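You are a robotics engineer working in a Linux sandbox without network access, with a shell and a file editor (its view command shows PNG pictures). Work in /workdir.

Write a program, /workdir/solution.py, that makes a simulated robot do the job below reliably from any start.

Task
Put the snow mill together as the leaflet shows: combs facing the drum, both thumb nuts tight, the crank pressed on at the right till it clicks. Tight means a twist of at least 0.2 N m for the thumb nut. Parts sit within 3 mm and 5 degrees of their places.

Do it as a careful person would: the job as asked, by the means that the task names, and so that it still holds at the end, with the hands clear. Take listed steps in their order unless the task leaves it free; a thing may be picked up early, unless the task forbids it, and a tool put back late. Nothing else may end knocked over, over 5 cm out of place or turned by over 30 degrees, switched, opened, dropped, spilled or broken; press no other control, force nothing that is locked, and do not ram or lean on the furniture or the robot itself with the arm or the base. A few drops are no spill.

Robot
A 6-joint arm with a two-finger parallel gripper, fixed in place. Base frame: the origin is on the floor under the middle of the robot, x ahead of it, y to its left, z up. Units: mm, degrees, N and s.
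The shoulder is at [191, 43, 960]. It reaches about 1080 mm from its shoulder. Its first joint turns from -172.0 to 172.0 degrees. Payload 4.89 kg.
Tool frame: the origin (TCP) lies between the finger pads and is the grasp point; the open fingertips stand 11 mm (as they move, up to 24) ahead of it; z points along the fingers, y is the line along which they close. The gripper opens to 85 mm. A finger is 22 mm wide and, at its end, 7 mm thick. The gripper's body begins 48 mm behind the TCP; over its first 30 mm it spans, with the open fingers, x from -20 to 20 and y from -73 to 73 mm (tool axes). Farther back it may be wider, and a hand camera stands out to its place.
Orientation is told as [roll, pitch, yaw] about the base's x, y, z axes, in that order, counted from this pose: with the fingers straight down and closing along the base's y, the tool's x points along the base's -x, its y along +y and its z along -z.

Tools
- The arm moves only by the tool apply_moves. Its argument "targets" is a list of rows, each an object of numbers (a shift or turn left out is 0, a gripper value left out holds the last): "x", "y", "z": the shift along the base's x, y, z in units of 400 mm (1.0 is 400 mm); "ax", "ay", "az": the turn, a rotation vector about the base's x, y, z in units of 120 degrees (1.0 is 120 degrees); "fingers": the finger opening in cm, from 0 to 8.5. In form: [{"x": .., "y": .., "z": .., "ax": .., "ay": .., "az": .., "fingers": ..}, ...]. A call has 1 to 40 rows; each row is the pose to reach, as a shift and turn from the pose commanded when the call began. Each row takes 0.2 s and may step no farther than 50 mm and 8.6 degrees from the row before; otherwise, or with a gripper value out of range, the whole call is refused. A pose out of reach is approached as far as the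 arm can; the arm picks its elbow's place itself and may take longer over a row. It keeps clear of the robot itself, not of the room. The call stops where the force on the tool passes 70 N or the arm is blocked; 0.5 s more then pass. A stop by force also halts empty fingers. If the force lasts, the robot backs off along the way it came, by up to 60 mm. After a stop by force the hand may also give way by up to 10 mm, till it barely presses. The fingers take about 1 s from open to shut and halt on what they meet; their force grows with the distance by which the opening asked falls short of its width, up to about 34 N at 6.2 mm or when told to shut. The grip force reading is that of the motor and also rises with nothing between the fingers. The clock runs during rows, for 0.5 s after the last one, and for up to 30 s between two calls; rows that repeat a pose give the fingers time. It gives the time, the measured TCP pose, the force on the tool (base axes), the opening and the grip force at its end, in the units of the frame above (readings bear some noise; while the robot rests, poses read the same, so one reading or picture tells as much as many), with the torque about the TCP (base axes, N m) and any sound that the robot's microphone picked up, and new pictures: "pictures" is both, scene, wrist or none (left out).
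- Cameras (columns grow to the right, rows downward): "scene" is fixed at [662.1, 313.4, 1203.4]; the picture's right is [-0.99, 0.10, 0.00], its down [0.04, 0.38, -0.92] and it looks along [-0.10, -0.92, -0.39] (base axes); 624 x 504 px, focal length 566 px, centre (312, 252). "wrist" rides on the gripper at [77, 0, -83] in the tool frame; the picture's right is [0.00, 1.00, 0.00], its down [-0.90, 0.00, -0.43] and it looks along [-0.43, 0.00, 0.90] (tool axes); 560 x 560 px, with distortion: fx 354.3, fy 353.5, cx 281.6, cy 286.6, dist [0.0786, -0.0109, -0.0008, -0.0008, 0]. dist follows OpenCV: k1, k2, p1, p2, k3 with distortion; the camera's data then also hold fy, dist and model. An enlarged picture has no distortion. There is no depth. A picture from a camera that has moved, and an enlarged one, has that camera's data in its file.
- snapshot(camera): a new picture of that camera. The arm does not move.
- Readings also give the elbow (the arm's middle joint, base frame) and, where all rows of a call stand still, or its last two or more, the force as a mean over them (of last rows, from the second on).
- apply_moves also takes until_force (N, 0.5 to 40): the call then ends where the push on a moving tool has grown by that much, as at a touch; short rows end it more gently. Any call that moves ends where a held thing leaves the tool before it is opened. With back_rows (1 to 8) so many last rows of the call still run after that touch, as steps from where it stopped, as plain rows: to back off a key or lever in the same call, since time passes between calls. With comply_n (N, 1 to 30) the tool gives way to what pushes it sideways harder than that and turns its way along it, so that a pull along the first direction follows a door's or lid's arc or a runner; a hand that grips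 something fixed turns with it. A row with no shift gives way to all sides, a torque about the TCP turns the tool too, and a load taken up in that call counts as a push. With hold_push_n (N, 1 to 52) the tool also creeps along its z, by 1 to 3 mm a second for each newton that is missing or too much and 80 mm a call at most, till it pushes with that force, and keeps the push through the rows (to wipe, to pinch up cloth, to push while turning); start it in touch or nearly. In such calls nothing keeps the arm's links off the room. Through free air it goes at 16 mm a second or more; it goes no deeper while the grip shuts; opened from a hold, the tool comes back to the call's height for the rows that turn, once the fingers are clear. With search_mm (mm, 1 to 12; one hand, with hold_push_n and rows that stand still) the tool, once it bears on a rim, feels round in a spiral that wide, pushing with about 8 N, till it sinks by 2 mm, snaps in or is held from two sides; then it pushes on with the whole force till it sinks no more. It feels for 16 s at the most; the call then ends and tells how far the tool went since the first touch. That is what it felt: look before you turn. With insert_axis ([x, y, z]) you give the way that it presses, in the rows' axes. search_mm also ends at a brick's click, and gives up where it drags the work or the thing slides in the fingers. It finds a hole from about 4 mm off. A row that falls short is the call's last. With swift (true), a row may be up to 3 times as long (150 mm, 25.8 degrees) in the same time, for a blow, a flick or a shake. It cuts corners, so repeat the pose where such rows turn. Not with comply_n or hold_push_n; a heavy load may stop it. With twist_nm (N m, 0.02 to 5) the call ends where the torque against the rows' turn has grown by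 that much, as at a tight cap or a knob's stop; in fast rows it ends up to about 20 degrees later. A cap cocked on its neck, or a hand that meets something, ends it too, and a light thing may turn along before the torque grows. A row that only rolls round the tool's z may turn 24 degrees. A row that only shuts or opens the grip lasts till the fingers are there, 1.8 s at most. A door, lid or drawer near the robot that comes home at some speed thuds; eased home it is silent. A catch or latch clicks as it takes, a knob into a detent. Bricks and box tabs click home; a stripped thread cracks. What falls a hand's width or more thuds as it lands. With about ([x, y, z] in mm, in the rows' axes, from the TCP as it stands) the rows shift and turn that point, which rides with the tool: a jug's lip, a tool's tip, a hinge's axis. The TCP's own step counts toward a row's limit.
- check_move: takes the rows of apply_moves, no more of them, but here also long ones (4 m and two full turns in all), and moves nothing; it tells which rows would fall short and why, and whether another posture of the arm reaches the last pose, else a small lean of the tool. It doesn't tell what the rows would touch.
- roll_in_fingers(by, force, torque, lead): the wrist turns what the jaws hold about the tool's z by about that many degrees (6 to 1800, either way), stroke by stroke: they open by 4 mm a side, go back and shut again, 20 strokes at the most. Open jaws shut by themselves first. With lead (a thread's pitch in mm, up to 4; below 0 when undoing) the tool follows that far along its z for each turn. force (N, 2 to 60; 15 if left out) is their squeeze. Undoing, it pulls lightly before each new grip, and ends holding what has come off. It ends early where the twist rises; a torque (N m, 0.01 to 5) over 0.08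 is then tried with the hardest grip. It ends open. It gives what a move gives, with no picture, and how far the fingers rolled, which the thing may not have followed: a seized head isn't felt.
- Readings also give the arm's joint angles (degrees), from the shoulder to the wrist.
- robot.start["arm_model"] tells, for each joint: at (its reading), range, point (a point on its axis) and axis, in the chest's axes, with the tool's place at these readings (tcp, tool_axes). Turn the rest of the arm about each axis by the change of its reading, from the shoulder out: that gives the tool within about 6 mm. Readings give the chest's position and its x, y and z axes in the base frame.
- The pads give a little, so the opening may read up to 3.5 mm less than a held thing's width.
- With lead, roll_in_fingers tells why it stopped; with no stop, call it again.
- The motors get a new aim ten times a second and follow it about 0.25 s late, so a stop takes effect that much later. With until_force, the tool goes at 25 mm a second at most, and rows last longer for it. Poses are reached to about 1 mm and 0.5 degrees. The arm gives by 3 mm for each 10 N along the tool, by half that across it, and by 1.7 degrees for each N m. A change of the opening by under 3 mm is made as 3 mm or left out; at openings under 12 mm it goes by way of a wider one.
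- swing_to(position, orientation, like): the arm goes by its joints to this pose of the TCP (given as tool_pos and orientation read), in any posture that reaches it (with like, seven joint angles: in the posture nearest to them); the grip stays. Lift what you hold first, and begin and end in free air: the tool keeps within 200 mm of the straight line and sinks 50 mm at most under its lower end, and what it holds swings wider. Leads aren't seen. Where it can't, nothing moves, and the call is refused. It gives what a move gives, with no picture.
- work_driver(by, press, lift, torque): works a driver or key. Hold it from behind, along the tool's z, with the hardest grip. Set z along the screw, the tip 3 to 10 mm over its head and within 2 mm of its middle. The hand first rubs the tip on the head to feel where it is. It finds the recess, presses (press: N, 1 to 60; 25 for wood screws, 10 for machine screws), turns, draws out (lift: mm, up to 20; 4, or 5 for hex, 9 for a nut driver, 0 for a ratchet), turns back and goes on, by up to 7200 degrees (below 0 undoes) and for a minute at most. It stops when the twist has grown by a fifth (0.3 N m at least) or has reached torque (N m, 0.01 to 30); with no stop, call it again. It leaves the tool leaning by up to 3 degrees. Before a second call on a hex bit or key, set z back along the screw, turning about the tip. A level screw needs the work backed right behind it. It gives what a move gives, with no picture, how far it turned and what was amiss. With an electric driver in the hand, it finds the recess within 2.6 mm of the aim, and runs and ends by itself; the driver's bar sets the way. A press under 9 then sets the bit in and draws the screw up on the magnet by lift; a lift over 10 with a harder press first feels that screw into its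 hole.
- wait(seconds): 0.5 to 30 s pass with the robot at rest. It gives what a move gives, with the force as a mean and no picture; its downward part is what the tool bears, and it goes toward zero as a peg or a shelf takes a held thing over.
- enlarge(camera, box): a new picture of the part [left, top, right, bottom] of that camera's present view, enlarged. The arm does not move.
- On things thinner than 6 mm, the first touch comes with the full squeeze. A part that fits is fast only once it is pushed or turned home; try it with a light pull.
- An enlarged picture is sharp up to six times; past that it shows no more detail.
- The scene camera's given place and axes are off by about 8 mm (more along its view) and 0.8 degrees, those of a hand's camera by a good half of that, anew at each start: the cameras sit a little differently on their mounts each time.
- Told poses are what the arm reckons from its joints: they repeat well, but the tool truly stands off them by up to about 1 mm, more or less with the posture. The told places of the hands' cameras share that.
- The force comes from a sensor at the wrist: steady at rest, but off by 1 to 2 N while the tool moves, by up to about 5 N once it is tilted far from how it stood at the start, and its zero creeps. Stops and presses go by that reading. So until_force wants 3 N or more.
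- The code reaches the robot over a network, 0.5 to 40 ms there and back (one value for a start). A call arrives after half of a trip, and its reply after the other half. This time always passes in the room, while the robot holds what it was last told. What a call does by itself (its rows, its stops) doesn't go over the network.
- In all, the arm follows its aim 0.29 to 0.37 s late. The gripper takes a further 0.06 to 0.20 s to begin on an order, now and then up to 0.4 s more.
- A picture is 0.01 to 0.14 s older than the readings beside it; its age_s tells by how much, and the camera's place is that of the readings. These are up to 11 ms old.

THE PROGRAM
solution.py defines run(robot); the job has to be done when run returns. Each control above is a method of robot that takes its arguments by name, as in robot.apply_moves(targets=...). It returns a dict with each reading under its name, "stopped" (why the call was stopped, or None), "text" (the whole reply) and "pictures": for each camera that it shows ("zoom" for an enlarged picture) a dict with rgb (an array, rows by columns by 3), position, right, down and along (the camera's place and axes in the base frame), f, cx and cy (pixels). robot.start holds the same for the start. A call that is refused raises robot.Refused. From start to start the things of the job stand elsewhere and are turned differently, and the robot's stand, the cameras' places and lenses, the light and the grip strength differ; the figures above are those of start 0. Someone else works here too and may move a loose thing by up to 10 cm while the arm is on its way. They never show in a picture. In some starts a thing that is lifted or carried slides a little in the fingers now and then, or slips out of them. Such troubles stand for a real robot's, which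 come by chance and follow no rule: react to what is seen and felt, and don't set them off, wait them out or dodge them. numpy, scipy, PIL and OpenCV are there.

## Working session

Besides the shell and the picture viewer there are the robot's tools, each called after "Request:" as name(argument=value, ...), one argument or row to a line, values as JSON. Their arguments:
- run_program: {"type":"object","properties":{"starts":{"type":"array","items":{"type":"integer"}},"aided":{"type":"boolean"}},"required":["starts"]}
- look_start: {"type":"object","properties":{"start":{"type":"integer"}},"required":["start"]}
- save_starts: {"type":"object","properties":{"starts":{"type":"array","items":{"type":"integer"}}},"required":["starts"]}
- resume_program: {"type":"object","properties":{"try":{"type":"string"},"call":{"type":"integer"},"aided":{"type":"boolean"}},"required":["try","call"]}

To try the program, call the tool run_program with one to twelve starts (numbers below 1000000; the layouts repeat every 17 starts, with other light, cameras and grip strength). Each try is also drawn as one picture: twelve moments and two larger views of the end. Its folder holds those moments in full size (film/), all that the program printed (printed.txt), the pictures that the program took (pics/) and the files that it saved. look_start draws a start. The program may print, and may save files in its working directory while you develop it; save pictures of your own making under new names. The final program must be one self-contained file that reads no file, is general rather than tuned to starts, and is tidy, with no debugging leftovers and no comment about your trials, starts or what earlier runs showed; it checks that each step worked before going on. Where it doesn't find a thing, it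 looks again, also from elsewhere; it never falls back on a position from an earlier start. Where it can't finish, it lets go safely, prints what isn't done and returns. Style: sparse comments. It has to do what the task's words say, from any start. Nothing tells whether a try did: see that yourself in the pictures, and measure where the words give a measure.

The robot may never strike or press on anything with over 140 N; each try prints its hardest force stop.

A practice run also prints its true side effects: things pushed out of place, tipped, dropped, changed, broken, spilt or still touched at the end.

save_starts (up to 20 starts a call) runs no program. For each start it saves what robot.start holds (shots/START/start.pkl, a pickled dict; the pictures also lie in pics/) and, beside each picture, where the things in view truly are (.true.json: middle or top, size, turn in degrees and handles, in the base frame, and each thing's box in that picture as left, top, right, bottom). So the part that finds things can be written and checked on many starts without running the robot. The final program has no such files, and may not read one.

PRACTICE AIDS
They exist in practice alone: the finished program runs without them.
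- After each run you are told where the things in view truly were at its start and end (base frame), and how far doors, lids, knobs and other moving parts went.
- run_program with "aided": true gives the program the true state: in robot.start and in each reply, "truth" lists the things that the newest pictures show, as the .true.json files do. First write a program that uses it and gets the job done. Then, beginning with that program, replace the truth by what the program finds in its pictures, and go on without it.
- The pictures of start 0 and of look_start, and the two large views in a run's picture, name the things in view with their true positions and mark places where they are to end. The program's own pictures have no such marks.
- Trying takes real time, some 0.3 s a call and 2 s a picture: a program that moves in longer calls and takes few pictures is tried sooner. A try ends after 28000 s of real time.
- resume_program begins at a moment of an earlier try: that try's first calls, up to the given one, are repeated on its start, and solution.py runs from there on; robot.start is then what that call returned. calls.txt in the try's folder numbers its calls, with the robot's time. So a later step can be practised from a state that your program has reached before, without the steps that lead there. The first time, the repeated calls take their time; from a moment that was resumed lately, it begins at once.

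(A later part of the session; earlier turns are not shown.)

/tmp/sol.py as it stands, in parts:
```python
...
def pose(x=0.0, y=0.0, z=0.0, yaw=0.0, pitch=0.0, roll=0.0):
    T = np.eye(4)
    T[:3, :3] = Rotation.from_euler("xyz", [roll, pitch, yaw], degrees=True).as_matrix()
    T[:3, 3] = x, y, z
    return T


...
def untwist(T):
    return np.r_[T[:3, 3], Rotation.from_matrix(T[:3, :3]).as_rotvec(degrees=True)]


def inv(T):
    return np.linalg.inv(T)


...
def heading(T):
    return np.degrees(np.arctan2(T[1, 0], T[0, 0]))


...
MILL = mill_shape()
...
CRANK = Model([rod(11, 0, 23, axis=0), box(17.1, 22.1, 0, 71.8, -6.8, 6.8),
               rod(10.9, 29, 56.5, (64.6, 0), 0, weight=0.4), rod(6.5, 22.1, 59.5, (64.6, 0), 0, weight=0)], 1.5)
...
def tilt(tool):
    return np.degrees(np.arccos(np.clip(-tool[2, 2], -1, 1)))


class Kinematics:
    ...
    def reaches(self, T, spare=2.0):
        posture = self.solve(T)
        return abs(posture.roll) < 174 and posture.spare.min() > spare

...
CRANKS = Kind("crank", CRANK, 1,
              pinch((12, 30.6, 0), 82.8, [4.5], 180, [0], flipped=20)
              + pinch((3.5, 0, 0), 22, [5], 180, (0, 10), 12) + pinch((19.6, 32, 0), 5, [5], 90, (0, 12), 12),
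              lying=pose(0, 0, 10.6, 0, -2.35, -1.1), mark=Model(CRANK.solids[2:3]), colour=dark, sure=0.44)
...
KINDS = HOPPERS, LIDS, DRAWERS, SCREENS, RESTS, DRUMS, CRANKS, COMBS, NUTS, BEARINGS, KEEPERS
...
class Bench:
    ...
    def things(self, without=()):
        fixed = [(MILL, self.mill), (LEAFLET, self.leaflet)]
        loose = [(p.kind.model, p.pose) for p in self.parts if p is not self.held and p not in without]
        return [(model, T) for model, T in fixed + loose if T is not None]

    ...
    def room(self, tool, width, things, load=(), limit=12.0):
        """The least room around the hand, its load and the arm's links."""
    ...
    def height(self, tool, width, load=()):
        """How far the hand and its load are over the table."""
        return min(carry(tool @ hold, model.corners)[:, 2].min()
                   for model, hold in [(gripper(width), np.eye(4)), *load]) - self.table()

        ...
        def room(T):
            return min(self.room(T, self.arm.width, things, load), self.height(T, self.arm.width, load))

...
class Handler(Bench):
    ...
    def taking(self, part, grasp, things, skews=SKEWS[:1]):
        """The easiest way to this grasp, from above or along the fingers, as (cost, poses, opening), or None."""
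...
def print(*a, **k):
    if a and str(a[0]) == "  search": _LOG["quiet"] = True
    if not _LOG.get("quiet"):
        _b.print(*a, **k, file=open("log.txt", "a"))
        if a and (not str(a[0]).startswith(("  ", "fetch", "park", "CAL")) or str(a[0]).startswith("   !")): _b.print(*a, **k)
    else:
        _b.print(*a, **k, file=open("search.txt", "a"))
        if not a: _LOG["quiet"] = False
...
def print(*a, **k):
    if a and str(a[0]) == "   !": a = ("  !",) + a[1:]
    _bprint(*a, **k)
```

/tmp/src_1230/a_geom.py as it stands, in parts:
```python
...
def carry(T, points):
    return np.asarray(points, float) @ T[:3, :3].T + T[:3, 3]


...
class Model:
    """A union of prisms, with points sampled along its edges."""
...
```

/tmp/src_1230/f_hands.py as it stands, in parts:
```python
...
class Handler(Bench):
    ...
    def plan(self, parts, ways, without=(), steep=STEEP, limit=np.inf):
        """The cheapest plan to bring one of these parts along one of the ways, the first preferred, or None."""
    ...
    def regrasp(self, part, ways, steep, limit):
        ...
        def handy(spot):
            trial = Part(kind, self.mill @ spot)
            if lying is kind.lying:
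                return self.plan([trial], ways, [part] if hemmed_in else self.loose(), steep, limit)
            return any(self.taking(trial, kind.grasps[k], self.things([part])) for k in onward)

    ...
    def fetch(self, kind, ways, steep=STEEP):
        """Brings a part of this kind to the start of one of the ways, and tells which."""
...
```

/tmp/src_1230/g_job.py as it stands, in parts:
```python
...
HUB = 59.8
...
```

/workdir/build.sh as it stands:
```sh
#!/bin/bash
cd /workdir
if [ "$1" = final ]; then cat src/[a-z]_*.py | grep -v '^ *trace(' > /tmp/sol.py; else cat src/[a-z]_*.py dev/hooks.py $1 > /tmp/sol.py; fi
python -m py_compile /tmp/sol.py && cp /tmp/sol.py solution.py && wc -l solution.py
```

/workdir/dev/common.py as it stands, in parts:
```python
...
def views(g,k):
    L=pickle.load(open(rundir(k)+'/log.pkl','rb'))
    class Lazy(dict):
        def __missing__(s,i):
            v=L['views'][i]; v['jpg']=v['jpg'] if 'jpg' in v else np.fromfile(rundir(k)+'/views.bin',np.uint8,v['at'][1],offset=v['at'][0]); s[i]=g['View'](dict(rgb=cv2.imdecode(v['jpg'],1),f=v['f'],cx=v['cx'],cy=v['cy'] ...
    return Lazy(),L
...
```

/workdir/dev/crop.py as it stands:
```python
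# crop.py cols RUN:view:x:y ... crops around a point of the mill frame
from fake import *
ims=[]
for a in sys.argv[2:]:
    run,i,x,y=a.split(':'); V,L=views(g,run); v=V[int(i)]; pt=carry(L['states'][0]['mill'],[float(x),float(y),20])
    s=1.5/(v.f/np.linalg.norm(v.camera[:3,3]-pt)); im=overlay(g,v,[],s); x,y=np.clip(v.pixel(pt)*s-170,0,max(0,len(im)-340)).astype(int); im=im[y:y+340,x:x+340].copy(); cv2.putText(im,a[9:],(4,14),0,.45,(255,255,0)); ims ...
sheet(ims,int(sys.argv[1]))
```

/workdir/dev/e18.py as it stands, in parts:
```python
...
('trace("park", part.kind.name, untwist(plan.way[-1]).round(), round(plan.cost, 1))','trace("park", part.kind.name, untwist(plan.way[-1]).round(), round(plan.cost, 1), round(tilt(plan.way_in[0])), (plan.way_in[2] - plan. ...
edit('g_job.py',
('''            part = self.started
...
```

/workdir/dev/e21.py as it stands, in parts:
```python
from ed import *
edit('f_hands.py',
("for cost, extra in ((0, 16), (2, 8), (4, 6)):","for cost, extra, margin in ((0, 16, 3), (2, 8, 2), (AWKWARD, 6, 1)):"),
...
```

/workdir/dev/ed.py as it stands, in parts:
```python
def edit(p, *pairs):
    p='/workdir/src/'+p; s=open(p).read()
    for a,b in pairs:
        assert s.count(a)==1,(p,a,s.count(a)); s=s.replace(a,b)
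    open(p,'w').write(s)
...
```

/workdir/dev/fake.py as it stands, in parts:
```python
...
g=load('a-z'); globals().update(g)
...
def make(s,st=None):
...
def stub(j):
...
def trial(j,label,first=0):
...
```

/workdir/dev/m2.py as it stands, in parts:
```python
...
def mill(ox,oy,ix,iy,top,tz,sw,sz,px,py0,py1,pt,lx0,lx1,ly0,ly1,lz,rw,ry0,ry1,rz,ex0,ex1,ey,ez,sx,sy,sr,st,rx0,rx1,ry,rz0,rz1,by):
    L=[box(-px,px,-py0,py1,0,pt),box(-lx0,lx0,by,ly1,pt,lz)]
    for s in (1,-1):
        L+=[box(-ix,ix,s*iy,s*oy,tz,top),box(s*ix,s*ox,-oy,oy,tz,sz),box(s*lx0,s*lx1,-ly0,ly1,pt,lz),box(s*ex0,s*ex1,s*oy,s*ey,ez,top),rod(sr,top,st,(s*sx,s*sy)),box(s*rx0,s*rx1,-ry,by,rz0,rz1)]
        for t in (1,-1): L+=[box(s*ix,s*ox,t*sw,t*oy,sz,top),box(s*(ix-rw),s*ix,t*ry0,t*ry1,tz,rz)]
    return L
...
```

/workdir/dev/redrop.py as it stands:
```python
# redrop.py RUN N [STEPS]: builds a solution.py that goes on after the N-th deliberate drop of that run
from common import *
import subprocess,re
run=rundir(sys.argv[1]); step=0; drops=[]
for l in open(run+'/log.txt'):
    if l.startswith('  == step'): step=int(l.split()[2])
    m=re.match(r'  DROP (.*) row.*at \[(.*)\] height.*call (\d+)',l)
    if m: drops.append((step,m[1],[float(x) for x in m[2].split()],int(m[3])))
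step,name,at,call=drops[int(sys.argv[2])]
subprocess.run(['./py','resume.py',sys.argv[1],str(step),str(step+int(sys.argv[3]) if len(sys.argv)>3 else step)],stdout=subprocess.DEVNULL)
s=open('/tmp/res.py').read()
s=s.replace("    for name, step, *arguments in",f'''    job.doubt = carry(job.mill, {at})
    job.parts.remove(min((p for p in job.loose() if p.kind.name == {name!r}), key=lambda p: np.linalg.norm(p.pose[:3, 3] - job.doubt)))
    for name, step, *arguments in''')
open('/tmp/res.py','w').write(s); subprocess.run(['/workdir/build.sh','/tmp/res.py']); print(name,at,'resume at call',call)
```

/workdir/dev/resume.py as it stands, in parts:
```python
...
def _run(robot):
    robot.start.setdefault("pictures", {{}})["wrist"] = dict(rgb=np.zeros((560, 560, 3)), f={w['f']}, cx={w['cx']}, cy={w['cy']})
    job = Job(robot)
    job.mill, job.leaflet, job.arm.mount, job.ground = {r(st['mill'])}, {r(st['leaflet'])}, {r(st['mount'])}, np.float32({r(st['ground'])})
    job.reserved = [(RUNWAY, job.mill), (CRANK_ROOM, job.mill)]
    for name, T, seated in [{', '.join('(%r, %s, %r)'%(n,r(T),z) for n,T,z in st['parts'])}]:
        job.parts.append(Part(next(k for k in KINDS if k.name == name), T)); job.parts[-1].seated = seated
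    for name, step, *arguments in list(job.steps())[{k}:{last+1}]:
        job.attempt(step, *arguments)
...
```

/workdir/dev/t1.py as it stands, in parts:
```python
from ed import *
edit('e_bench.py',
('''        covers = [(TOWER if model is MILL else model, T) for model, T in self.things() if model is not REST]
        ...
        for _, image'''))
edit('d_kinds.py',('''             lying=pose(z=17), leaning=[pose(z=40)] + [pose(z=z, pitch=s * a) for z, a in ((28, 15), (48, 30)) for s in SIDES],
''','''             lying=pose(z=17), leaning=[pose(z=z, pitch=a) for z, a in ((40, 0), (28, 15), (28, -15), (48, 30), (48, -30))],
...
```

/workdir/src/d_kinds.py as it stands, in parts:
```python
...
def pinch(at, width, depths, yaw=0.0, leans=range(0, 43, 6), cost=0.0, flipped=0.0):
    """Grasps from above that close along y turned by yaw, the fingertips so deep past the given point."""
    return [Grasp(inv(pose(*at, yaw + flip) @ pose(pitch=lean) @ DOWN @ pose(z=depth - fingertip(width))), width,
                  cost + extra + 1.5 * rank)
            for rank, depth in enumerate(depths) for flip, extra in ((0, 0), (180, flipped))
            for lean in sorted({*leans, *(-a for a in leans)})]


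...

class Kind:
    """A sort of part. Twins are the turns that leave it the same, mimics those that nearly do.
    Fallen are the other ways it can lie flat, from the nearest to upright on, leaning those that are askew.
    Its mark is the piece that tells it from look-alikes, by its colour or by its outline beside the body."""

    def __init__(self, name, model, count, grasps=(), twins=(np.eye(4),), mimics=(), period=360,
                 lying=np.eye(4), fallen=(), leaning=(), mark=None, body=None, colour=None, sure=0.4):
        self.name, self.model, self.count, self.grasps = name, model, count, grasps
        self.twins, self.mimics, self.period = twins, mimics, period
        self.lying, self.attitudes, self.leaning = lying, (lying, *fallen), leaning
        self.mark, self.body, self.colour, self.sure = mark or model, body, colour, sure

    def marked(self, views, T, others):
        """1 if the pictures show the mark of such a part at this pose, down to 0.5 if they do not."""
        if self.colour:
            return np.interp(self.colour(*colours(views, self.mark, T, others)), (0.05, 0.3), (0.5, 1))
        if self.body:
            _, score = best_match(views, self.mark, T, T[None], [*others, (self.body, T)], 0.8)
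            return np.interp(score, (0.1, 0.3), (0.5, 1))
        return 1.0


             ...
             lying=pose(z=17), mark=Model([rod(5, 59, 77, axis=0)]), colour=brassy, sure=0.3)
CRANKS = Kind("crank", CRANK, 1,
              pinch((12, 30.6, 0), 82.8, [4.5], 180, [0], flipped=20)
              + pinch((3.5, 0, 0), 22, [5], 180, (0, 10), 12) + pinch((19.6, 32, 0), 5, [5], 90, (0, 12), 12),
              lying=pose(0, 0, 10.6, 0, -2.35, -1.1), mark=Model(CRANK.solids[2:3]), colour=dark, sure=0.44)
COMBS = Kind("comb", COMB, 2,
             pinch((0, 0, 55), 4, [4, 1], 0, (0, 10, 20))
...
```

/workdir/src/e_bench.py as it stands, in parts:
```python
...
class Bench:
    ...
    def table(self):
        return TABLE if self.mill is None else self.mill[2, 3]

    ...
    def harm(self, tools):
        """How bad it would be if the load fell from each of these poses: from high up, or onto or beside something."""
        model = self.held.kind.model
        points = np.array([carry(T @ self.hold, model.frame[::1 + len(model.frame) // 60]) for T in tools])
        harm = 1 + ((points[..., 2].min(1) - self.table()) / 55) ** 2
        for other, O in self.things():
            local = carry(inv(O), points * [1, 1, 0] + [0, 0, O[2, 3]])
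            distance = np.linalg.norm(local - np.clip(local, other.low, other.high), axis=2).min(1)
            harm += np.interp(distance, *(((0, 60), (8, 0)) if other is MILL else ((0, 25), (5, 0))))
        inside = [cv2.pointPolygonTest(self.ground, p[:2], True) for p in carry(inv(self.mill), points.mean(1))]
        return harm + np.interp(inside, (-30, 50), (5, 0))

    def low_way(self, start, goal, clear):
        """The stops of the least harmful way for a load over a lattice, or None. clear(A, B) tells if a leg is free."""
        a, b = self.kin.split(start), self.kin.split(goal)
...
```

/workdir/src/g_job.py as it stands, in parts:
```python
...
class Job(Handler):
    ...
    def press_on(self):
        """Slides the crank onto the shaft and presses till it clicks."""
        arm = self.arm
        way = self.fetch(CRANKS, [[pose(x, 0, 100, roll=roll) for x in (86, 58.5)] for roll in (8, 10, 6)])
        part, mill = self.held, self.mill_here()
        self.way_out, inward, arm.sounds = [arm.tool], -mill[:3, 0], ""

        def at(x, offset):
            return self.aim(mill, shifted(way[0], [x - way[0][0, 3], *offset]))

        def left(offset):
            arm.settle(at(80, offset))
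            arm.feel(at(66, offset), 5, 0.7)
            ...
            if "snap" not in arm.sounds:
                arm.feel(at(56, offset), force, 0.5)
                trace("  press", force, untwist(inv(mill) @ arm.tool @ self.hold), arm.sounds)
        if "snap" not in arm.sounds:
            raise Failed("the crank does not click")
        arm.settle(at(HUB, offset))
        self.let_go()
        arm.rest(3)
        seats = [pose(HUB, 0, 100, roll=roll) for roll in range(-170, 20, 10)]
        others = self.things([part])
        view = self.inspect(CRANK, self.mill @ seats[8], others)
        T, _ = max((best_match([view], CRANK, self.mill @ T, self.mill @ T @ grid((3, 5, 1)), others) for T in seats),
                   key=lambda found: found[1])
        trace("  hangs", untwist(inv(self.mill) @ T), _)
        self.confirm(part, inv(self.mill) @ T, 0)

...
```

```bash
cd /workdir/runs; for s in 220 224 232 234; do echo "=== $s"; grep -E "DROP|TRUE|EST|  !|SKIPPED|== step|park" 041_start$s/log.txt | cut -c1-150 | uniq -c -w 40 | head -90; done; grep -c DROP 041_*/log.txt
```

```text
=== 220
      1   == step 0 call 65 view 17
      1 park thumb nut [-180. -100.    0.    0.    0.    0.] 0.0 0 [ 0.  0. 18.] 27.2
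      1 park thumb nut [180. -40.   0.   0.   0.   0.] 0.0 0 [ 0.  0. 18.] 27.2
      1   == step 1 call 165 view 25
      1   == step 2 call 210 view 29
      1   DROP bearing row 10 at [ 34.  -1. 141.] height 133 call 230 view 30
      1   ! dropped (call 230, view 30)
      1   ! the bearing slipped out of the fingers (call 230, view 30)
      1   TRUE [ 39. 118.   9.] {'size': [19.0, 32.0, 16.0], 'yaw': 121.0, 'tilt': 0}
      1   TRUE [17. -3. 78.] {'size': [19.0, 32.0, 16.0], 'yaw': -140.0, 'tilt': 0}
      1   EST  [ 39. 117.   8.] up [-0.  0.  1.]
      1 park bearing [  0. 120.   0.   0.   0.  90.] 13.6 30 [ 8.  5. 16.] 19.2
      1   == step 3 call 416 view 66
      1 SKIPPED step 3 the bearing is not found
      1   == step 4 call 489 view 84
      1   DROP comb row 8 at [ 20. -84. 170.] height 140 call 512 view 85
      1   ! dropped (call 512, view 85)
      1   ! the comb slipped out of the fingers (call 512, view 85)
      1   TRUE [-123. -149.   31.] {'size': [79.0, 19.0, 60.0], 'yaw': -75.0, 'tilt': 0}
      1   TRUE [  16. -162.    6.] {'size': [79.0, 19.0, 60.0], 'yaw': 41.0, 'tilt': 111}
      1   EST  [-124. -149.   30.] up [-0.  0.  1.]
      1   EST  [  16. -162.    5.] up [ 0.  -0.9 -0.4]
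      1   == step 5 call 597 view 99
      1 park comb [-246. -144.    0.    0.    0.  -60.] 29.2 56 [ 0.  0. 18.] 79
      1   ! the comb is not where the fingers went for it (call 605, view 100)
      1 park comb [-246. -144.    0.    0.    0.  -60.] 32.2 56 [ 0.  0. 18.] 79
      1   ! the comb is not where the fingers went for it (call 640, view 107)
      1 park comb [-160.  130.   17.   -0. -127.  127.] 12.6 1 [ 0.  0. 18.] 79
      1   DROP comb row 6 at [-129. -172.   48.] height 40 call 690 view 114
      1   ! dropped (call 690, view 114)
      1   ! the comb slipped out of the fingers (call 690, view 114)
      1   TRUE [  1.  23. 109.] {'size': [79.0, 19.0, 60.0], 'yaw': 45.0, 'tilt': 0}
      1   TRUE [-118. -199.    6.] {'size': [79.0, 19.0, 60.0], 'yaw': 42.0, 'tilt': 111}
      1   EST  [-118. -198.    5.] up [ 0.  -0.9 -0.4]
      1 park comb [-246. -144.    0.    0.    0.  -60.] 28.9 56 [ 0.  0. 18.] 79
      1   ! the comb is not where the fingers went for it (call 723, view 121)
      1 park comb [-246. -144.    0.    0.    0.  -60.] 31.9 56 [ 0.  0. 18.] 79
      1   ! the comb is not where the fingers went for it (call 758, view 128)
      1 park comb [-234. -125.   17.  -52.  -91.   91.] 12.6 1 [ 0.  0. 18.] 79
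      1 park comb [-234. -136.    0.    0.    0.  120.] 24.3 45 [ 0.  0. 18.] 79
      1   ! the comb is no longer there (call 816, view 137)
      1 park comb [-246. -144.    0.    0.    0.  -60.] 28.2 56 [ 0.  0. 18.] 79
      1   ! the comb does not go in (call 945, view 148)
      1   ! the comb does not go in (call 1037, view 152)
      1   ! the comb does not go in (call 1100, view 154)
      1   ! the comb does not go in (call 1182, view 158)
      1   ! the comb does not go in (call 1236, view 160)
      1 SKIPPED step 5 the comb does not go in
      1   == step 6 call 1236 view 160
      1   DROP comb row 14 at [-107.   -5.  170.] height 140 call 1242 view 160
      1   ! dropped (call 1242, view 160)
      1   ! the comb slipped out of the fingers (call 1242, view 160)
      1   TRUE [  1.  23. 109.] {'size': [79.0, 19.0, 60.0], 'yaw': 45.0, 'tilt': 1}
      1   TRUE [-113.  -14.   31.] {'size': [79.0, 19.0, 60.0], 'yaw': -64.0, 'tilt': 0}
      1   EST  [-113.  -14.   30.] up [-0.  0.  1.]
      1   ! the drum is not in its place (call 1364, view 185)
      1 SKIPPED step 6 the drum is not found
      1   == step 7 call 1558 view 233
      1   ! the keeper is not in its place (call 1608, view 240)
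      1   ! the keeper does not go in (call 1851, view 285)
      1   ! the keeper does not go in (call 1933, view 289)
      1   ! the keeper does not go in (call 1984, view 291)
      1   ! the keeper does not go in (call 2066, view 295)
      1   ! the keeper does not go in (call 2119, view 297)
      1   ! the keeper does not go in (call 2201, view 301)
      1   ! the keeper does not go in (call 2249, view 303)
      1   ! the keeper does not go in (call 2330, view 307)
      1   ! the keeper does not go in (call 2383, view 309)
      1   ! the keeper does not go in (call 2464, view 313)
      1   ! the keeper does not go in (call 2517, view 315)
      1 SKIPPED step 7 the keeper does not go in
      1   == step 8 call 2517 view 315
      1   DROP keeper row 9 at [110.  86. 112.] height 102 call 2523 view 315
      1   ! dropped (call 2523, view 315)
      1   ! the keeper slipped out of the fingers (call 2523, view 315)
      1   TRUE [110.  84.  11.] {'size': [19.0, 32.0, 19.0], 'yaw': 84.0, 'tilt': 0}
      1   TRUE [ 45.  -0. 120.] {'size': [19.0, 32.0, 19.0], 'yaw': 45.0, 'tilt': 7}
      1   EST  [110.  84.  10.] up [ 0. -0.  1.]
      1   == step 9 call 2588 view 325
      1   ! the hopper is no longer there (call 2593, view 326)
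      1   ! the hopper does not sit right (call 2686, view 339)
      1   ! the hopper is not where the fingers went for it (call 2708, view 340)
      1   ! the hopper does not sit right (call 2738, view 347)
      1   ! the hopper is not where the fingers went for it (call 2760, view 348)
      2   ! the hopper does not sit right (call 2785, view 354)
      1   ! the hopper is not where the fingers went for it (call 2855, view 362)
      1   ! the hopper does not sit right (call 2880, view 368)
      1   ! the hopper is not where the fingers went for it (call 2902, view 369)
      1   == step 10 call 2927 view 375
      1   == step 11 call 3041 view 379
=== 224
      1   == step 0 call 89 view 23
      1   DROP drawer row 0 at [-177.   20.   68.] height 42 call 112 view 24
      1   ! dropped (call 112, view 24)
      1   ! the drawer slipped out of the fingers (call 112, view 24)
      1   TRUE [-164.   30.   26.] {'size': [88.0, 108.0, 52.0], 'yaw': -78.0, 'tilt': 0}
      1   EST  [-164.   31.   26.] up [-0.  0.  1.]
      1   == step 1 call 183 view 34
      1   DROP screen row 30 at [-108. -360.   52.] height 41 call 207 view 35
      1   ! dropped (call 207, view 35)
      1   ! the screen slipped out of the fingers (call 207, view 35)
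      1   TRUE [-121. -139. -729.] {'size': [89.0, 113.0, 22.0], 'yaw': -147.0, 'tilt': 0}
      1 SKIPPED step 1 the screen is not found
      1   == step 2 call 484 view 102
      1   == step 3 call 521 view 106
      1   DROP bearing row 1 at [-173.  122.   51.] height 43 call 543 view 107
      1   ! dropped (call 543, view 107)
      1   ! the bearing slipped out of the fingers (call 543, view 107)
      1   TRUE [-181.  136.    8.] {'size': [19.0, 32.0, 16.0], 'yaw': -139.0, 'tilt': 0}
      1   TRUE [46. -0. 92.] {'size': [19.0, 32.0, 16.0], 'yaw': -135.0, 'tilt': 0}
      1   EST  [-181.  136.    8.] up [0. 0. 1.]
      1   == step 4 call 607 view 117
      1   DROP comb row 1 at [  88. -199.   87.] height 56 call 629 view 118
      1   ! dropped (call 629, view 118)
      1   ! the comb slipped out of the fingers (call 629, view 118)
      1   TRUE [  -7. -204.   30.] {'size': [79.0, 19.0, 60.0], 'yaw': -122.0, 'tilt': 0}
      1   TRUE [  90. -206.   30.] {'size': [79.0, 19.0, 60.0], 'yaw': 175.0, 'tilt': 0}
      1   EST  [  -6. -204.   31.] up [-0. -0.  1.]
      1   EST  [  90. -206.   30.] up [-0. -0.  1.]
      1   == step 5 call 688 view 128
      1   == step 6 call 725 view 132
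      1   == step 7 call 762 view 136
      1   == step 8 call 804 view 140
      1   == step 9 call 841 view 144
      1   DROP hopper row 9 at [135.  43. 177.] height 152 call 864 view 145
      1   ! dropped (call 864, view 145)
      1   ! the hopper slipped out of the fingers (call 864, view 145)
      1   TRUE [145.  47.  29.] {'size': [112.0, 182.0, 50.0], 'yaw': 146.0, 'tilt': 2}
      1   EST  [145.  47.  29.] up [-0.  0.  1.]
      1   == step 10 call 939 view 159
      1   DROP thumb nut row 5 at [-175.  -38.   52.] height 43 call 961 view 160
      1   ! dropped (call 961, view 160)
      1   ! the thumb nut slipped out of the fingers (call 961, view 160)
      1   TRUE [-218.  -40.    9.] {'size': [27.0, 27.0, 19.0], 'yaw': 151.0, 'tilt': 180}
      1   TRUE [ -87. -165.    9.] {'size': [27.0, 27.0, 19.0], 'yaw': 175.0, 'tilt': 0}
      1   EST  [ -87. -166.   10.] up [-0.  0.  1.]
      1   EST  [-219.  -40.    9.] up [ 0. -0. -1.]
      1   == step 11 call 1096 view 170
      1 park thumb nut [-225.  -32.   13.   88.   24.   24.] 25.6 45 [ 0.  0. 18.] 27.2
      1 park thumb nut [-220.  -40.    0.    0.    0.    0.] 24.0 45 [ 0.  0. 18.] 27.2
      1   == step 12 call 1289 view 178
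      1   == step 13 call 1330 view 183
=== 232
      1   == step 0 call 65 view 17
      1 park thumb nut [180. -60.   0.   0.   0.   0.] 0.0 0 [ 0.  0. 18.] 27.2
      1   DROP thumb nut row 4 at [ 132. -141.   51.] height 42 call 87 view 18
      1   ! dropped (call 87, view 18)
      1   ! the thumb nut slipped out of the fingers (call 87, view 18)
      1   TRUE [-139. -110.   10.] {'size': [27.0, 27.0, 19.0], 'yaw': -36.0, 'tilt': 0}
      1   TRUE [ 118. -151.   10.] {'size': [27.0, 27.0, 19.0], 'yaw': -120.0, 'tilt': 0}
      1   EST  [-138. -110.   10.] up [-0. -0.  1.]
      1   EST  [ 117. -150.   11.] up [-0.  0.  1.]
      1   == step 1 call 157 view 28
      1   DROP screen row 0 at [-245. -172.   53.] height 42 call 179 view 29
      1   ! dropped (call 179, view 29)
      1   ! the screen slipped out of the fingers (call 179, view 29)
      1   TRUE [-250. -166.   11.] {'size': [89.0, 113.0, 22.0], 'yaw': 149.0, 'tilt': 0}
      1   EST  [-250. -166.   10.] up [-0. -0.  1.]
      1   == step 2 call 249 view 39
      1   DROP bearing row 1 at [ -33. -188.   65.] height 57 call 271 view 40
      1   ! dropped (call 271, view 40)
      1   ! the bearing slipped out of the fingers (call 271, view 40)
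      1   TRUE [  64. -235.    9.] {'size': [19.0, 32.0, 16.0], 'yaw': -30.0, 'tilt': 0}
      1   TRUE [ -40. -205.    9.] {'size': [19.0, 32.0, 16.0], 'yaw': 153.0, 'tilt': 0}
      1   EST  [  64. -235.    8.] up [0. 0. 1.]
      1   EST  [ -40. -205.    9.] up [-0. -0.  1.]
      1   == step 3 call 335 view 50
      1 park comb [206. -44.   0.   0.   0.  60.] 0.2 0 [ 0.  0. 18.] 4
      1   DROP comb row 1 at [  99. -164.   72.] height 41 call 357 view 51
      1   ! dropped (call 357, view 51)
      1   ! the comb slipped out of the fingers (call 357, view 51)
      1   TRUE [ -87. -168.   31.] {'size': [79.0, 19.0, 60.0], 'yaw': -110.0, 'tilt': 0}
      1   TRUE [  91. -205.   20.] {'size': [79.0, 19.0, 60.0], 'yaw': -115.0, 'tilt': 80}
      1   EST  [ -87. -169.   30.] up [-0.  0.  1.]
      1   EST  [  91. -205.   20.] up [-0.1  1.   0.2]
      1 park comb [192. -40.   0.  -0.  -0. -90.] 24.8 36 [ 0.  0. 18.] 46
      1   == step 4 call 515 view 79
      1   == step 5 call 552 view 83
      1   DROP comb row 4 at [ -12. -131.  149.] height 119 call 574 view 84
      1   ! dropped (call 574, view 84)
      1   ! the comb slipped out of the fingers (call 574, view 84)
      1   TRUE [   8. -158.   10.] {'size': [79.0, 19.0, 60.0], 'yaw': -117.0, 'tilt': 90}
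      1   TRUE [  0.  23. 109.] {'size': [79.0, 19.0, 60.0], 'yaw': 45.0, 'tilt': 1}
      1   EST  [   8. -158.   10.] up [-0.  1. -0.]
      1 park comb [-140.  -68.    0.    0.    0.    0.] 24.2 45 [ 0.  0. 18.] 46
      1   == step 6 call 693 view 96
      1   == step 7 call 728 view 100
      1   == step 8 call 775 view 104
      1   DROP keeper row 1 at [-134.   11.   87.] height 78 call 797 view 105
      1   ! dropped (call 797, view 105)
      1   ! the keeper slipped out of the fingers (call 797, view 105)
      1   TRUE [ 46.   0. 111.] {'size': [19.0, 32.0, 19.0], 'yaw': 45.0, 'tilt': 0}
      1   TRUE [-135.   11.   11.] {'size': [19.0, 32.0, 19.0], 'yaw': 65.0, 'tilt': 0}
      1   EST  [-135.   11.   10.] up [-0. -0.  1.]
      1   == step 9 call 859 view 115
      1   DROP hopper row 7 at [100.   3. 168.] height 142 call 882 view 116
      1   ! dropped (call 882, view 116)
      1   ! the hopper slipped out of the fingers (call 882, view 116)
      1   TRUE [215.  32.  26.] {'size': [112.0, 182.0, 50.0], 'yaw': 67.0, 'tilt': 180}
      1   EST  [215.  31.  26.] up [ 0. -0. -1.]
     10   ! no way to bring the hopper to the mill (call 907, view 122)
      1 SKIPPED step 9 no way to bring the hopper to the mill
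      1   == step 10 call 988 view 140
      1   == step 11 call 1102 view 144
      1   == step 12 call 1211 view 148
      1   == step 13 call 1258 view 154
      1   ! the lid does not sit right (call 1307, view 161)
      1   ! the lid is no longer there (call 1312, view 162)
      1 SKIPPED step 13 the lid is not found
=== 234
      1   == step 0 call 90 view 23
      1 park thumb nut [-240. -100.    0.    0.    0.    0.] 0.0 0 [ 0.  0. 18.] 27.2
      1   == step 1 call 162 view 29
      1   DROP screen row 1 at [-199. -229.   65.] height 54 call 184 view 30
      1   ! dropped (call 184, view 30)
      1   ! the screen slipped out of the fingers (call 184, view 30)
      1   TRUE [-211. -229.   12.] {'size': [89.0, 113.0, 22.0], 'yaw': -65.0, 'tilt': 0}
      1   EST  [-211. -229.   11.] up [0. 0. 1.]
      1   == step 2 call 254 view 40
      1   DROP bearing row 3 at [-113.  -82.  110.] height 102 call 272 view 41
      1   ! dropped (call 272, view 41)
      1   ! the bearing slipped out of the fingers (call 272, view 41)
      1   TRUE [-174.  -49.    9.] {'size': [19.0, 32.0, 16.0], 'yaw': 139.0, 'tilt': 0}
      1   TRUE [-116.  -76.    9.] {'size': [19.0, 32.0, 16.0], 'yaw': -9.0, 'tilt': 0}
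      1   EST  [-174.  -49.    9.] up [0. 0. 1.]
      1   EST  [-115.  -76.    8.] up [ 0. -0.  1.]
      1   == step 3 call 334 view 51
      1   == step 4 call 371 view 55
      1   DROP comb row 1 at [ -37. -179.  113.] height 83 call 393 view 56
      1   ! dropped (call 393, view 56)
      1   ! the comb slipped out of the fingers (call 393, view 56)
      1   TRUE [-144. -158.   10.] {'size': [79.0, 19.0, 60.0], 'yaw': 130.0, 'tilt': 90}
      1   TRUE [ -65. -174.   10.] {'size': [79.0, 19.0, 60.0], 'yaw': 132.0, 'tilt': 90}
      1   EST  [ -65. -174.   10.] up [-0.  1.  0.]
      1   EST  [-143. -157.   10.] up [-0.  1.  0.]
      1 park comb [-212.   -0.    0.    0.    0.   90.] 24.7 45 [ 0.  0. 18.] 46
      1   == step 5 call 526 view 78
      1 park comb [-112. -180.    0.    0.    0.   90.] 24.8 45 [ 0.  0. 18.] 46
      1   DROP comb row 1 at [-143. -161.   53.] height 38 call 549 view 79
      1   ! dropped (call 549, view 79)
      1   ! the comb slipped out of the fingers (call 549, view 79)
      1   TRUE [-142. -160.   10.] {'size': [79.0, 19.0, 60.0], 'yaw': 135.0, 'tilt': 90}
      1   TRUE [ -0.  23. 109.] {'size': [79.0, 19.0, 60.0], 'yaw': 45.0, 'tilt': 1}
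      1   EST  [-141. -160.   10.] up [-0.  1.  0.]
      1 park comb [-112. -180.    0.    0.    0.   90.] 24.7 45 [ 0.  0. 18.] 46
      1   == step 6 call 642 view 91
      1   == step 7 call 679 view 95
      1   == step 8 call 726 view 99
      1   DROP keeper row 4 at [ -65. -160.   52.] height 42 call 745 view 100
      1   ! dropped (call 745, view 100)
      1   ! the keeper slipped out of the fingers (call 745, view 100)
      1   TRUE [ 46.   0. 111.] {'size': [19.0, 32.0, 19.0], 'yaw': -135.0, 'tilt': 0}
      1   TRUE [ -54. -158.   11.] {'size': [19.0, 32.0, 19.0], 'yaw': -151.0, 'tilt': 0}
      1   EST  [ -54. -159.   10.] up [ 0. -0.  1.]
      1   == step 9 call 810 view 110
      1   DROP hopper row 4 at [181.  38. 142.] height 117 call 832 view 111
      1   ! dropped (call 832, view 111)
      1   ! the hopper slipped out of the fingers (call 832, view 111)
      1   TRUE [185.  41.  26.] {'size': [112.0, 182.0, 50.0], 'yaw': 148.0, 'tilt': 0}
      1   EST  [185.  41.  25.] up [0. 0. 1.]
      1   == step 10 call 895 view 121
      1   DROP thumb nut row 12 at [  1. 127. 140.] height 130 call 918 view 122
      1   ! dropped (call 918, view 122)
      1   ! the thumb nut slipped out of the fingers (call 918, view 122)
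      1   TRUE [ -2. 130.  10.] {'size': [27.0, 27.0, 19.0], 'yaw': -150.0, 'tilt': 0}
      1   TRUE [-240. -101.    9.] {'size': [27.0, 27.0, 19.0], 'yaw': -21.0, 'tilt': 0}
      1   EST  [-241. -101.   10.] up [-0.  0.  1.]
      1   EST  [ -1. 129.  10.] up [-0.  0.  1.]
      1   == step 11 call 1077 view 136
      1   DROP thumb nut row 2 at [-67. 124.  50.] height 41 call 1099 view 137
      1   ! dropped (call 1099, view 137)
      1   ! the thumb nut slipped out of the fingers (call 1099, view 137)
      1   TRUE [-39. 128.  13.] {'size': [27.0, 27.0, 19.0], 'yaw': 129.0, 'tilt': 90}
      1   TRUE [ 38.  78. 134.] {'size': [27.0, 27.0, 19.0], 'yaw': -63.0, 'tilt': 0}
      1   EST  [-39. 128.  13.] up [-0.  1. -0.]
      1 park thumb nut [-140.   50.   13.   90.    0.    0.] 12.9 0 [ 0.  0. 18.] 27.2
      1 park thumb nut [-140.   40.    0.    0.    0.    0.] 24.1 45 [ 0.  0. 18.] 27.2
      1   == step 12 call 1293 view 151
      1   DROP crank row 1 at [163. -73.  54.] height 36 call 1311 view 152
      1   ! dropped (call 1311, view 152)
      1   ! the crank slipped out of the fingers (call 1311, view 152)
      1   TRUE [122. -45.  12.] {'size': [86.0, 23.0, 60.0], 'yaw': -65.0, 'tilt': 88}
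      1   EST  [122. -44.  12.] up [ 0. -0.  1.]
     10   ! no way to bring the crank to the mill (call 1337, view 158)
      1 SKIPPED step 12 no way to bring the crank to the mill
      1   == step 13 call 1418 view 176
      1   DROP lid row 14 at [ 61. -26. 206.] height 190 call 1441 view 177
      1   ! dropped (call 1441, view 177)
      1   ! the lid slipped out of the fingers (call 1441, view 177)
      1   TRUE [143.  40.  19.] {'size': [82.0, 82.0, 33.0], 'yaw': 66.0, 'tilt': 147}
      1 SKIPPED step 13 the lid is not found
041_start220/log.txt:7
041_start222/log.txt:3
041_start224/log.txt:6
041_start226/log.txt:4
041_start228/log.txt:6
041_start230/log.txt:8
041_start232/log.txt:7
041_start234/log.txt:10
```

```bash
cd /workdir/runs; for r in 02[0-9]_* 03[0-4]_*; do [ -f $r/log.txt ] && ! grep -q DROP $r/log.txt && echo "$r steps $(grep -c '== step' $r/log.txt): $(grep -E '  !' $r/log.txt | sed 's/ (call.*//; s/ *! the //' | uniq -c | tr -s ' ' | tr '\n' ';' | cut -c1-200)"; done | tail -62
```

```text
023_start6 steps 9:  1 comb is no longer there; 1 drawer does not slide in; 1 drawer lies otherwise than thought; 1 drawer does not slide in; 1 drawer lies otherwise than thought; 1 arm stopped short: stopped in row 4: t
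023_start7 steps 14:  1 ! something lies where the thumb nut was to be put down; 1 comb is no longer there;
023_start9 steps 9:  1 keeper does not sit right; 1 keeper does not go in; 2 keeper does not sit right; 1 keeper is not in its place; 3 ! no way to bring the keeper to the mill;
024_start4 steps 0:  1 arm stopped short: stopped in row 6: the held thing left the tool; the commanded pose is now the measured one;
025_start1 steps 14: 
025_start12 steps 1:  2 ! no clear way for the hand; 1 ! no place to put the drawer down; 1 ! no clear way for the hand; 1 ! no place to put the drawer down; 1 ! no clear way for the hand; 1 ! no place to put the drawer d
025_start13 steps 14: 
025_start14 steps 14: 
025_start15 steps 9:  1 comb is not found; 1 arm stopped short: stopped in row 7: the held thing left the tool; the commanded pose is now the measured one; 1 keeper slipped out of the fingers; 9 ! no way to bring the keep
025_start16 steps 14: 
025_start2 steps 14:  1 arm stopped short: stopped in row 2: the held thing left the tool; the commanded pose is now the measured one; 1 drawer slipped out of the fingers; 1 arm stopped short: stopped in row 10: the held 
025_start4 steps 14:  2 ! no clear way for the hand; 1 arm stopped short: stopped in row 1: the held thing left the tool; the commanded pose is now the measured one; 1 drawer slipped out of the fingers;
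025_start6 steps 14: 
025_start9 steps 14:  1 bearing is no longer there;
027_start29 steps 1:  12 ! no clear way for the hand;
027_start32 steps 14: 
027_start34 steps 14:  1 crank is no longer there;
027_start37 steps 14: 
027_start39 steps 14:  1 arm stopped short: stopped in row 7: the held thing left the tool; the commanded pose is now the measured one; 1 thumb nut slipped out of the fingers;
027_start41 steps 14:  1 arm stopped short: stopped in row 2: the held thing left the tool; the commanded pose is now the measured one; 1 keeper slipped out of the fingers;
027_start42 steps 14: 
027_start44 steps 14: 
027_start45 steps 14: 
029_start46 steps 14:  1 hopper is not where the fingers went for it;
029_start52 steps 14: 
029_start53 steps 14:  1 arm stopped short: stopped in row 12: the held thing left the tool; the commanded pose is now the measured one; 1 crank slipped out of the fingers;
029_start55 steps 14:  1 crank was missed by the fingers; 1 arm stopped short: out of reach;
029_start57 steps 14:  1 bearing was missed by the fingers;
029_start60 steps 9:  12 ! no way to bring the keeper to the mill;
029_start64 steps 14: 
029_start65 steps 14: 
029_start67 steps 14:  1 bearing lies otherwise than thought;
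030_start1 steps 9:  1 keeper was missed by the fingers; 1 drum has slid in the fingers; 1 drum is no longer there;
030_start3 steps 9:  2 keeper was missed by the fingers;
030_start60 steps 9:  2 keeper was missed by the fingers;
031_start68 steps 14: 
031_start71 steps 14:  1 crank was missed by the fingers;
031_start73 steps 14: 
031_start75 steps 14:  1 arm stopped short: stopped in row 15: the held thing left the tool; the commanded pose is now the measured one; 1 thumb nut slipped out of the fingers;
031_start76 steps 14: 
031_start77 steps 14: 
031_start78 steps 14:  1 arm stopped short: stopped in row 2: the held thing left the tool; the commanded pose is now the measured one; 1 comb slipped out of the fingers; 1 crank lies otherwise than thought;
031_start79 steps 14:  1 arm stopped short: stopped in row 1: the held thing left the tool; the commanded pose is now the measured one; 1 bearing slipped out of the fingers;
031_start83 steps 7:  1 drum slipped out of the fingers;
032_start83 steps 1: 
033_start85 steps 14: 
033_start86 steps 14:  1 arm stopped short: stopped in row 7: the held thing left the tool; the commanded pose is now the measured one; 1 thumb nut slipped out of the fingers;
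033_start87 steps 14:  1 arm stopped short: stopped in row 4: the held thing left the tool; the commanded pose is now the measured one; 1 keeper slipped out of the fingers; 1 crank lies otherwise than thought;
033_start88 steps 14:  1 arm stopped short: stopped in row 3: the held thing left the tool; the commanded pose is now the measured one; 1 keeper slipped out of the fingers;
033_start89 steps 14:  1 thumb nut was missed by the fingers;
033_start90 steps 14:  1 drawer is no longer there;
033_start91 steps 14: 
033_start92 steps 14: 
033_start93 steps 14: 
034_start100 steps 14:  1 arm stopped short: stopped in row 1: the held thing left the tool; the commanded pose is now the measured one; 1 thumb nut slipped out of the fingers; 1 arm stopped short: stopped in row 4: the hel
034_start101 steps 1:  1 arm stopped short: stopped in row 4: the held thing left the tool; the commanded pose is now the measured one; 1 thumb nut slipped out of the fingers; 1 drawer is not where the fingers went for it;
034_start94 steps 14:  1 drawer was missed by the fingers; 2 bearing does not go in;
034_start95 steps 14: 
034_start96 steps 14: 
034_start97 steps 14: 
034_start98 steps 14: 
034_start99 steps 14:  1 thumb nut was missed by the fingers;
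```

```bash
cd /workdir/runs; grep -A14 "== step 12" 041_start220/log.txt | cut -c1-150; cd ../dev; cat > t4.py <<'E'
from fake import *
for run in ('041_start234','041_start220'):
    V,L=views(g,run); st=L['states'][13]; j=stub(make(int(run[9:]),st))
    print(run,'mill',j.mill[:3,3].round(), 'ground',j.ground[:,0].round().tolist())
    for p in j.parts:
        if not p.seated: print('  ',p.kind.name,untwist(inv(j.mill)@p.pose).round(),round(heading(inv(j.mill)@p.pose)))
    c=next(p for p in j.parts if p.kind is CRANKS)
    for k,gr in enumerate(CRANKS.grasps):
        t=j.taking(c,gr,j.things([c])); tool=c.pose@inv(gr.hold)
        print('   grasp',k,gr.width,gr.cost,round(tilt(tool)),t and round(t[0],1),'room',round(j.room(tool,min(85,gr.width+6),j.things([c])),1),'h',round(j.height(tool,gr.width),1),j.kin.reaches(tool))
E
./py t4.py; ./py crop.py 2 041_start234:{153,154}:122:-45
```

```text
  == step 12 call 3160 view 383
fetch crank 2.9 3 85.0
  locate crank 0.49 [-0.4  -0.49 -0.05 -0.    0.   -0.04]
  grip crank 82.8 82.8 [0.2 0.3 1.6]
  DROP crank row 15 at [116.  32. 106.] height 87 call 3183 view 384
  ! dropped (call 3183, view 384)
  ! the crank slipped out of the fingers (call 3183, view 384)
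  review drum rest 0.69 [-0.47 -0.85  0.06 -0.    0.01  0.12]
  clumps [array([ 65., -21.,  11.]), array([67., 49., 11.])]
  TRUE [93. 46. 12.] {'size': [86.0, 23.0, 60.0], 'yaw': -75.0, 'tilt': 88}
  EST  [95. 46. 14.] up [ 0.  -0.1 -1. ]
  ! no way to bring the crank to the mill (call 3224, view 394)
  review lid 0.92 [ 1.02  0.22  0.01 -0.    0.   -0.11]
  review drum rest 0.67 [ 0.37 -0.1  -0.02 -0.   -0.   -0.08]
  review crank 0.43 [-0.78  0.7  -0.02  0.   -0.04 -0.57]
041_start234 mill [ 555. -541.  739.] ground [[285.0, -120.0], [201.0, 42.0], [-284.0, 42.0], [-251.0, -209.0], [254.0, -212.0]]
   lid [ 286. -121.    1.    0.    0.    5.] 5
   drum rest [ 255. -212.    0.   -0.    0.  172.] 172
   crank [ 83. -64.  11.  -1.  -2. -19.] -19
   grasp 0 82.8 0.0 3 None room -11.7 h 5.2 True
   grasp 1 82.8 20.0 3 None room -14.1 h 5.2 True
   grasp 2 22 12.0 8 None room -6.9 h 4.7 True
   grasp 3 22 12.0 3 None room -13.4 h 5.5 True
   grasp 4 22 12.0 12 None room -36.1 h 4.1 True
   grasp 5 22 12.0 12 None room -36.1 h 4.1 True
   grasp 6 22 12.0 3 None room -11.8 h 5.5 True
   grasp 7 22 12.0 8 None room -8.7 h 4.7 True
   grasp 8 5 12.0 11 None room -10.6 h 4.3 True
   grasp 9 5 12.0 3 None room -7.0 h 5.6 True
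   grasp 10 5 12.0 13 None room -9.6 h 4.0 True
   grasp 11 5 12.0 13 None room -9.6 h 4.0 False
   grasp 12 5 12.0 3 None room -7.0 h 5.6 False
   grasp 13 5 12.0 11 None room -10.6 h 4.3 False
041_start220 mill [ 449. -576.  739.] ground [[282.0, -112.0], [238.0, 79.0], [40.0, 118.0], [-271.0, 133.0], [-293.0, -161.0], [53.0, -229.0], [166.0, -214.0]]
   lid [ 282. -113.    2.   -0.   -0.   38.] 38
   drum rest [ 166. -215.    1.    0.   -0.    2.] 2
   comb [-106.  -16.    0.   -0.   -0.   71.] 71
   crank [ 109.    1.   17.  -40. -174.    6.] 154
   grasp 0 82.8 0.0 176 None room -308.6 h -194.7 False
   grasp 1 82.8 20.0 176 None room -308.6 h -194.7 False
   grasp 2 22 12.0 169 None room -313.9 h -205.6 False
   grasp 3 22 12.0 176 None room -318.5 h -204.5 False
   grasp 4 22 12.0 169 None room -314.4 h -205.6 False
   grasp 5 22 12.0 169 None room -314.4 h -205.6 False
   grasp 6 22 12.0 176 None room -318.5 h -204.5 False
   grasp 7 22 12.0 169 None room -313.9 h -205.6 False
   grasp 8 5 12.0 164 None room -321.3 h -206.9 False
   grasp 9 5 12.0 176 None room -321.0 h -207.0 False
   grasp 10 5 12.0 172 None room -319.1 h -208.0 False
   grasp 11 5 12.0 172 None room -319.1 h -208.0 False
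   grasp 12 5 12.0 176 None room -321.0 h -207.0 False
   grasp 13 5 12.0 164 None room -321.3 h -206.9 False
```

View /workdir/v/t.png

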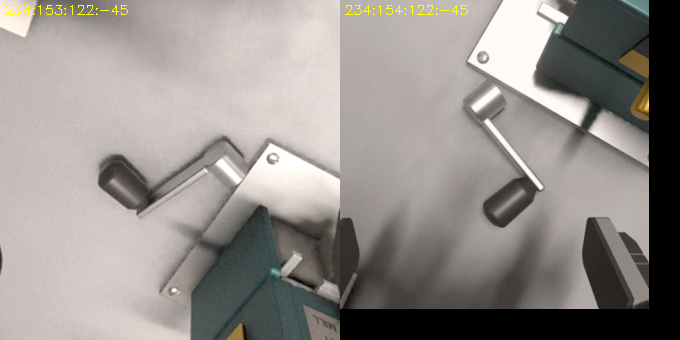

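```bash
cd /workdir/dev; grep -n "def pose" -A6 ../src/a_geom.py; cat > e1.py <<'E'
from ed import *
edit('d_kinds.py',
('''class Kind:
''','''def crank_grasps(side):
    """Grasps over a crank's length and by its hub, arm or knob, as it lies on one side or the other."""
    grasps = (pinch((12, side * 30.6, 0), 82.8, [4.5], 180, [0], flipped=20)
              + pinch((3.5, 0, 0), 22, [5], 180, (0, 10), 12) + pinch((19.6, side * 32, 0), 5, [5], 90, (0, 12), 12)
              + pinch((43, side * 64.6, 0), 21.8, [4], 180, (0, 12, 24), 30))
    return [g._replace(hold=g.hold @ pose(roll=90 - 90 * side)) for g in grasps]


class Kind:
'''),
('''CRANKS = Kind("crank", CRANK, 1,
              pinch((12, 30.6, 0), 82.8, [4.5], 180, [0], flipped=20)
              + pinch((3.5, 0, 0), 22, [5], 180, (0, 10), 12) + pinch((19.6, 32, 0), 5, [5], 90, (0, 12), 12),
              lying=pose(0, 0, 10.6, 0, -2.35, -1.1), mark=Model(CRANK.solids[2:3]), colour=dark, sure=0.44)
''','''CRANKS = Kind("crank", CRANK, 1, crank_grasps(1) + crank_grasps(-1),
              lying=pose(z=10.6, pitch=-2.35, roll=-1.1), fallen=[pose(z=10.6, pitch=-2.35, roll=181.1)],
              mark=Model(CRANK.solids[2:3]), colour=dark, sure=0.44)
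'''))
edit('f_hands.py',
('''            if lying is kind.lying:
                return self.plan([trial]''','''            if not onward:
                return self.plan([trial]'''))
edit('g_job.py',
('''        way = self.fetch(CRANKS, [[pose(x, 0, 100, roll=roll) for x in (86, 58.5)] for roll in (8, 10, 6)])
''','''        way = self.fetch(CRANKS, [[pose(x, 0, 100, roll=roll) for x in (86, 58.5)] for roll in (8, 10, 6, 172, 170)])
'''),
('''range(-170, 20, 10)]
''','''range(-190, 20, 10)]
'''),
('''self.mill @ seats[8], others)''','''self.mill @ pose(HUB, 0, 100, roll=-90), others)'''))
edit('e_bench.py',
('''            harm += np.interp(distance, *(((0, 60), (8, 0)) if other is MILL else ((0, 25), (5, 0))))
        inside = [cv2.pointPolygonTest(self.ground, p[:2], True) for p in carry(inv(self.mill), points.mean(1))]
        return harm + np.interp(inside, (-30, 50), (5, 0))
''','''            harm += np.interp(distance, *(((0, 60), (8, 0)) if other is MILL else ((0, 25), (5, 0))))
        middles = carry(inv(self.mill), points.mean(1))[:, :2]
        inside = [cv2.pointPolygonTest(self.ground, p, True) for p in middles]
        over_tub = np.interp(np.abs(middles).max(1), (40, 55), (25, 0))
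        return harm + over_tub + np.interp(inside, (-70, -15, 50), (40, 4, 0))
'''),
("from high up, or onto or beside something.","from high up, onto something or off the table."))
E
./py e1.py; cat > t4.py <<'E'
from fake import *
for T in CRANKS.attitudes: print([round(carry(T,s.corners)[:,2].min(),2) for s in CRANK.solids])
for run in ('041_start234','041_start220'):
    V,L=views(g,run); st=L['states'][13]; j=stub(make(int(run[9:]),st)); trial(j,run,12)
E
./py t4.py
```

```text
16:def pose(x=0.0, y=0.0, z=0.0, yaw=0.0, pitch=0.0, roll=0.0):
17-    T = np.eye(4)
18-    T[:3, :3] = Rotation.from_euler("xyz", [roll, pitch, yaw], degrees=True).as_matrix()
19-    T[:3, 3] = x, y, z
20-    return T
21-
22-
[np.float64(-0.44), np.float64(3.13), np.float64(-0.39), np.float64(3.74)]
[np.float64(-0.44), np.float64(3.13), np.float64(-0.39), np.float64(3.74)]
041_start234 8 s; park crank 
041_start220 4 s; park crank 
```

```bash
cd /workdir/dev; python - <<'E'
s=open('resume.py').read()
s=s.replace("    for name, step, *arguments in list","    for k in KINDS: k.count = sum(p.kind is k for p in job.parts)\n    for name, step, *arguments in list")
open('resume.py','w').write(s)
E
./py redrop.py 041_start220 6
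```

```text
2116 solution.py
lid [144.0, -58.0, 161.0] resume at call 3324
```

Request:
resume_program(
  try="041_start220",
  call=3183,
)

```text
start 220: the program ran to its end; ended at 5300 s after 62 calls; force stops 0; side effects: none; picture: runs/042_start220/film.png
truly, at the start (base frame, mm): snow screen middle [532.0, -250.0, 751.0], turned -118.0 degrees; snow drawer middle [630.0, -522.0, 766.0], turned -36.0 degrees; brass bearing middle [505.0, -687.0, 748.0], turned 121.0 degrees; bearing keeper middle [630.0, -393.0, 750.0], turned -174.0 degrees; steel comb middle [431.0, -384.0, 770.0], turned -75.0 degrees; brass bearing middle [531.0, -465.0, 748.0], turned -136.0 degrees; bearing keeper middle [734.0, -478.0, 750.0], turned 111.0 degrees; steel comb middle [248.0, -444.0, 770.0], turned 16.0 degrees; toothed drum middle [175.0, -549.0, 773.0], turned 137.0 degrees; mill hopper middle [337.0, -799.0, 765.0], turned 90.0 degrees; hopper lid middle [170.0, -696.0, 756.0], turned -97.0 degrees; thumb nut middle [312.0, -476.0, 749.0], turned -47.0 degrees; thumb nut middle [334.0, -531.0, 749.0], turned 15.0 degrees; mill crank middle [262.0, -609.0, 751.0], turned -116.0 degrees
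truly, at the end (base frame, mm): snow screen middle [441.0, -567.0, 817.0], turned -135.0 degrees; snow drawer middle [442.0, -569.0, 772.0], turned -135.0 degrees; bearing keeper middle [481.0, -543.0, 850.0], turned 45.0 degrees; steel comb middle [519.0, -486.0, 770.0], turned -64.0 degrees; toothed drum middle [441.0, -582.0, 841.0], turned -48.0 degrees; mill hopper middle [449.0, -576.0, 885.0], turned -135.0 degrees; hopper lid middle [449.0, -576.0, 918.0], turned -45.0 degrees; thumb nut middle [421.0, -494.0, 873.0], turned -69.0 degrees; thumb nut middle [477.0, -658.0, 873.0], turned 15.0 degrees; mill crank middle [416.0, -675.0, 751.0], turned -75.0 degrees; leaflet middle [738.0, -682.0, 873.0], turned -133.0 degrees; drum rest middle [181.0, -542.0, 757.0], turned -133.0 degrees
truly, parts that move: light switch rocker turns from -7 (shut) to 7 (open) degrees: 7 at the start, 7 to 7 on the way, 7 at the end
cpu 26
```

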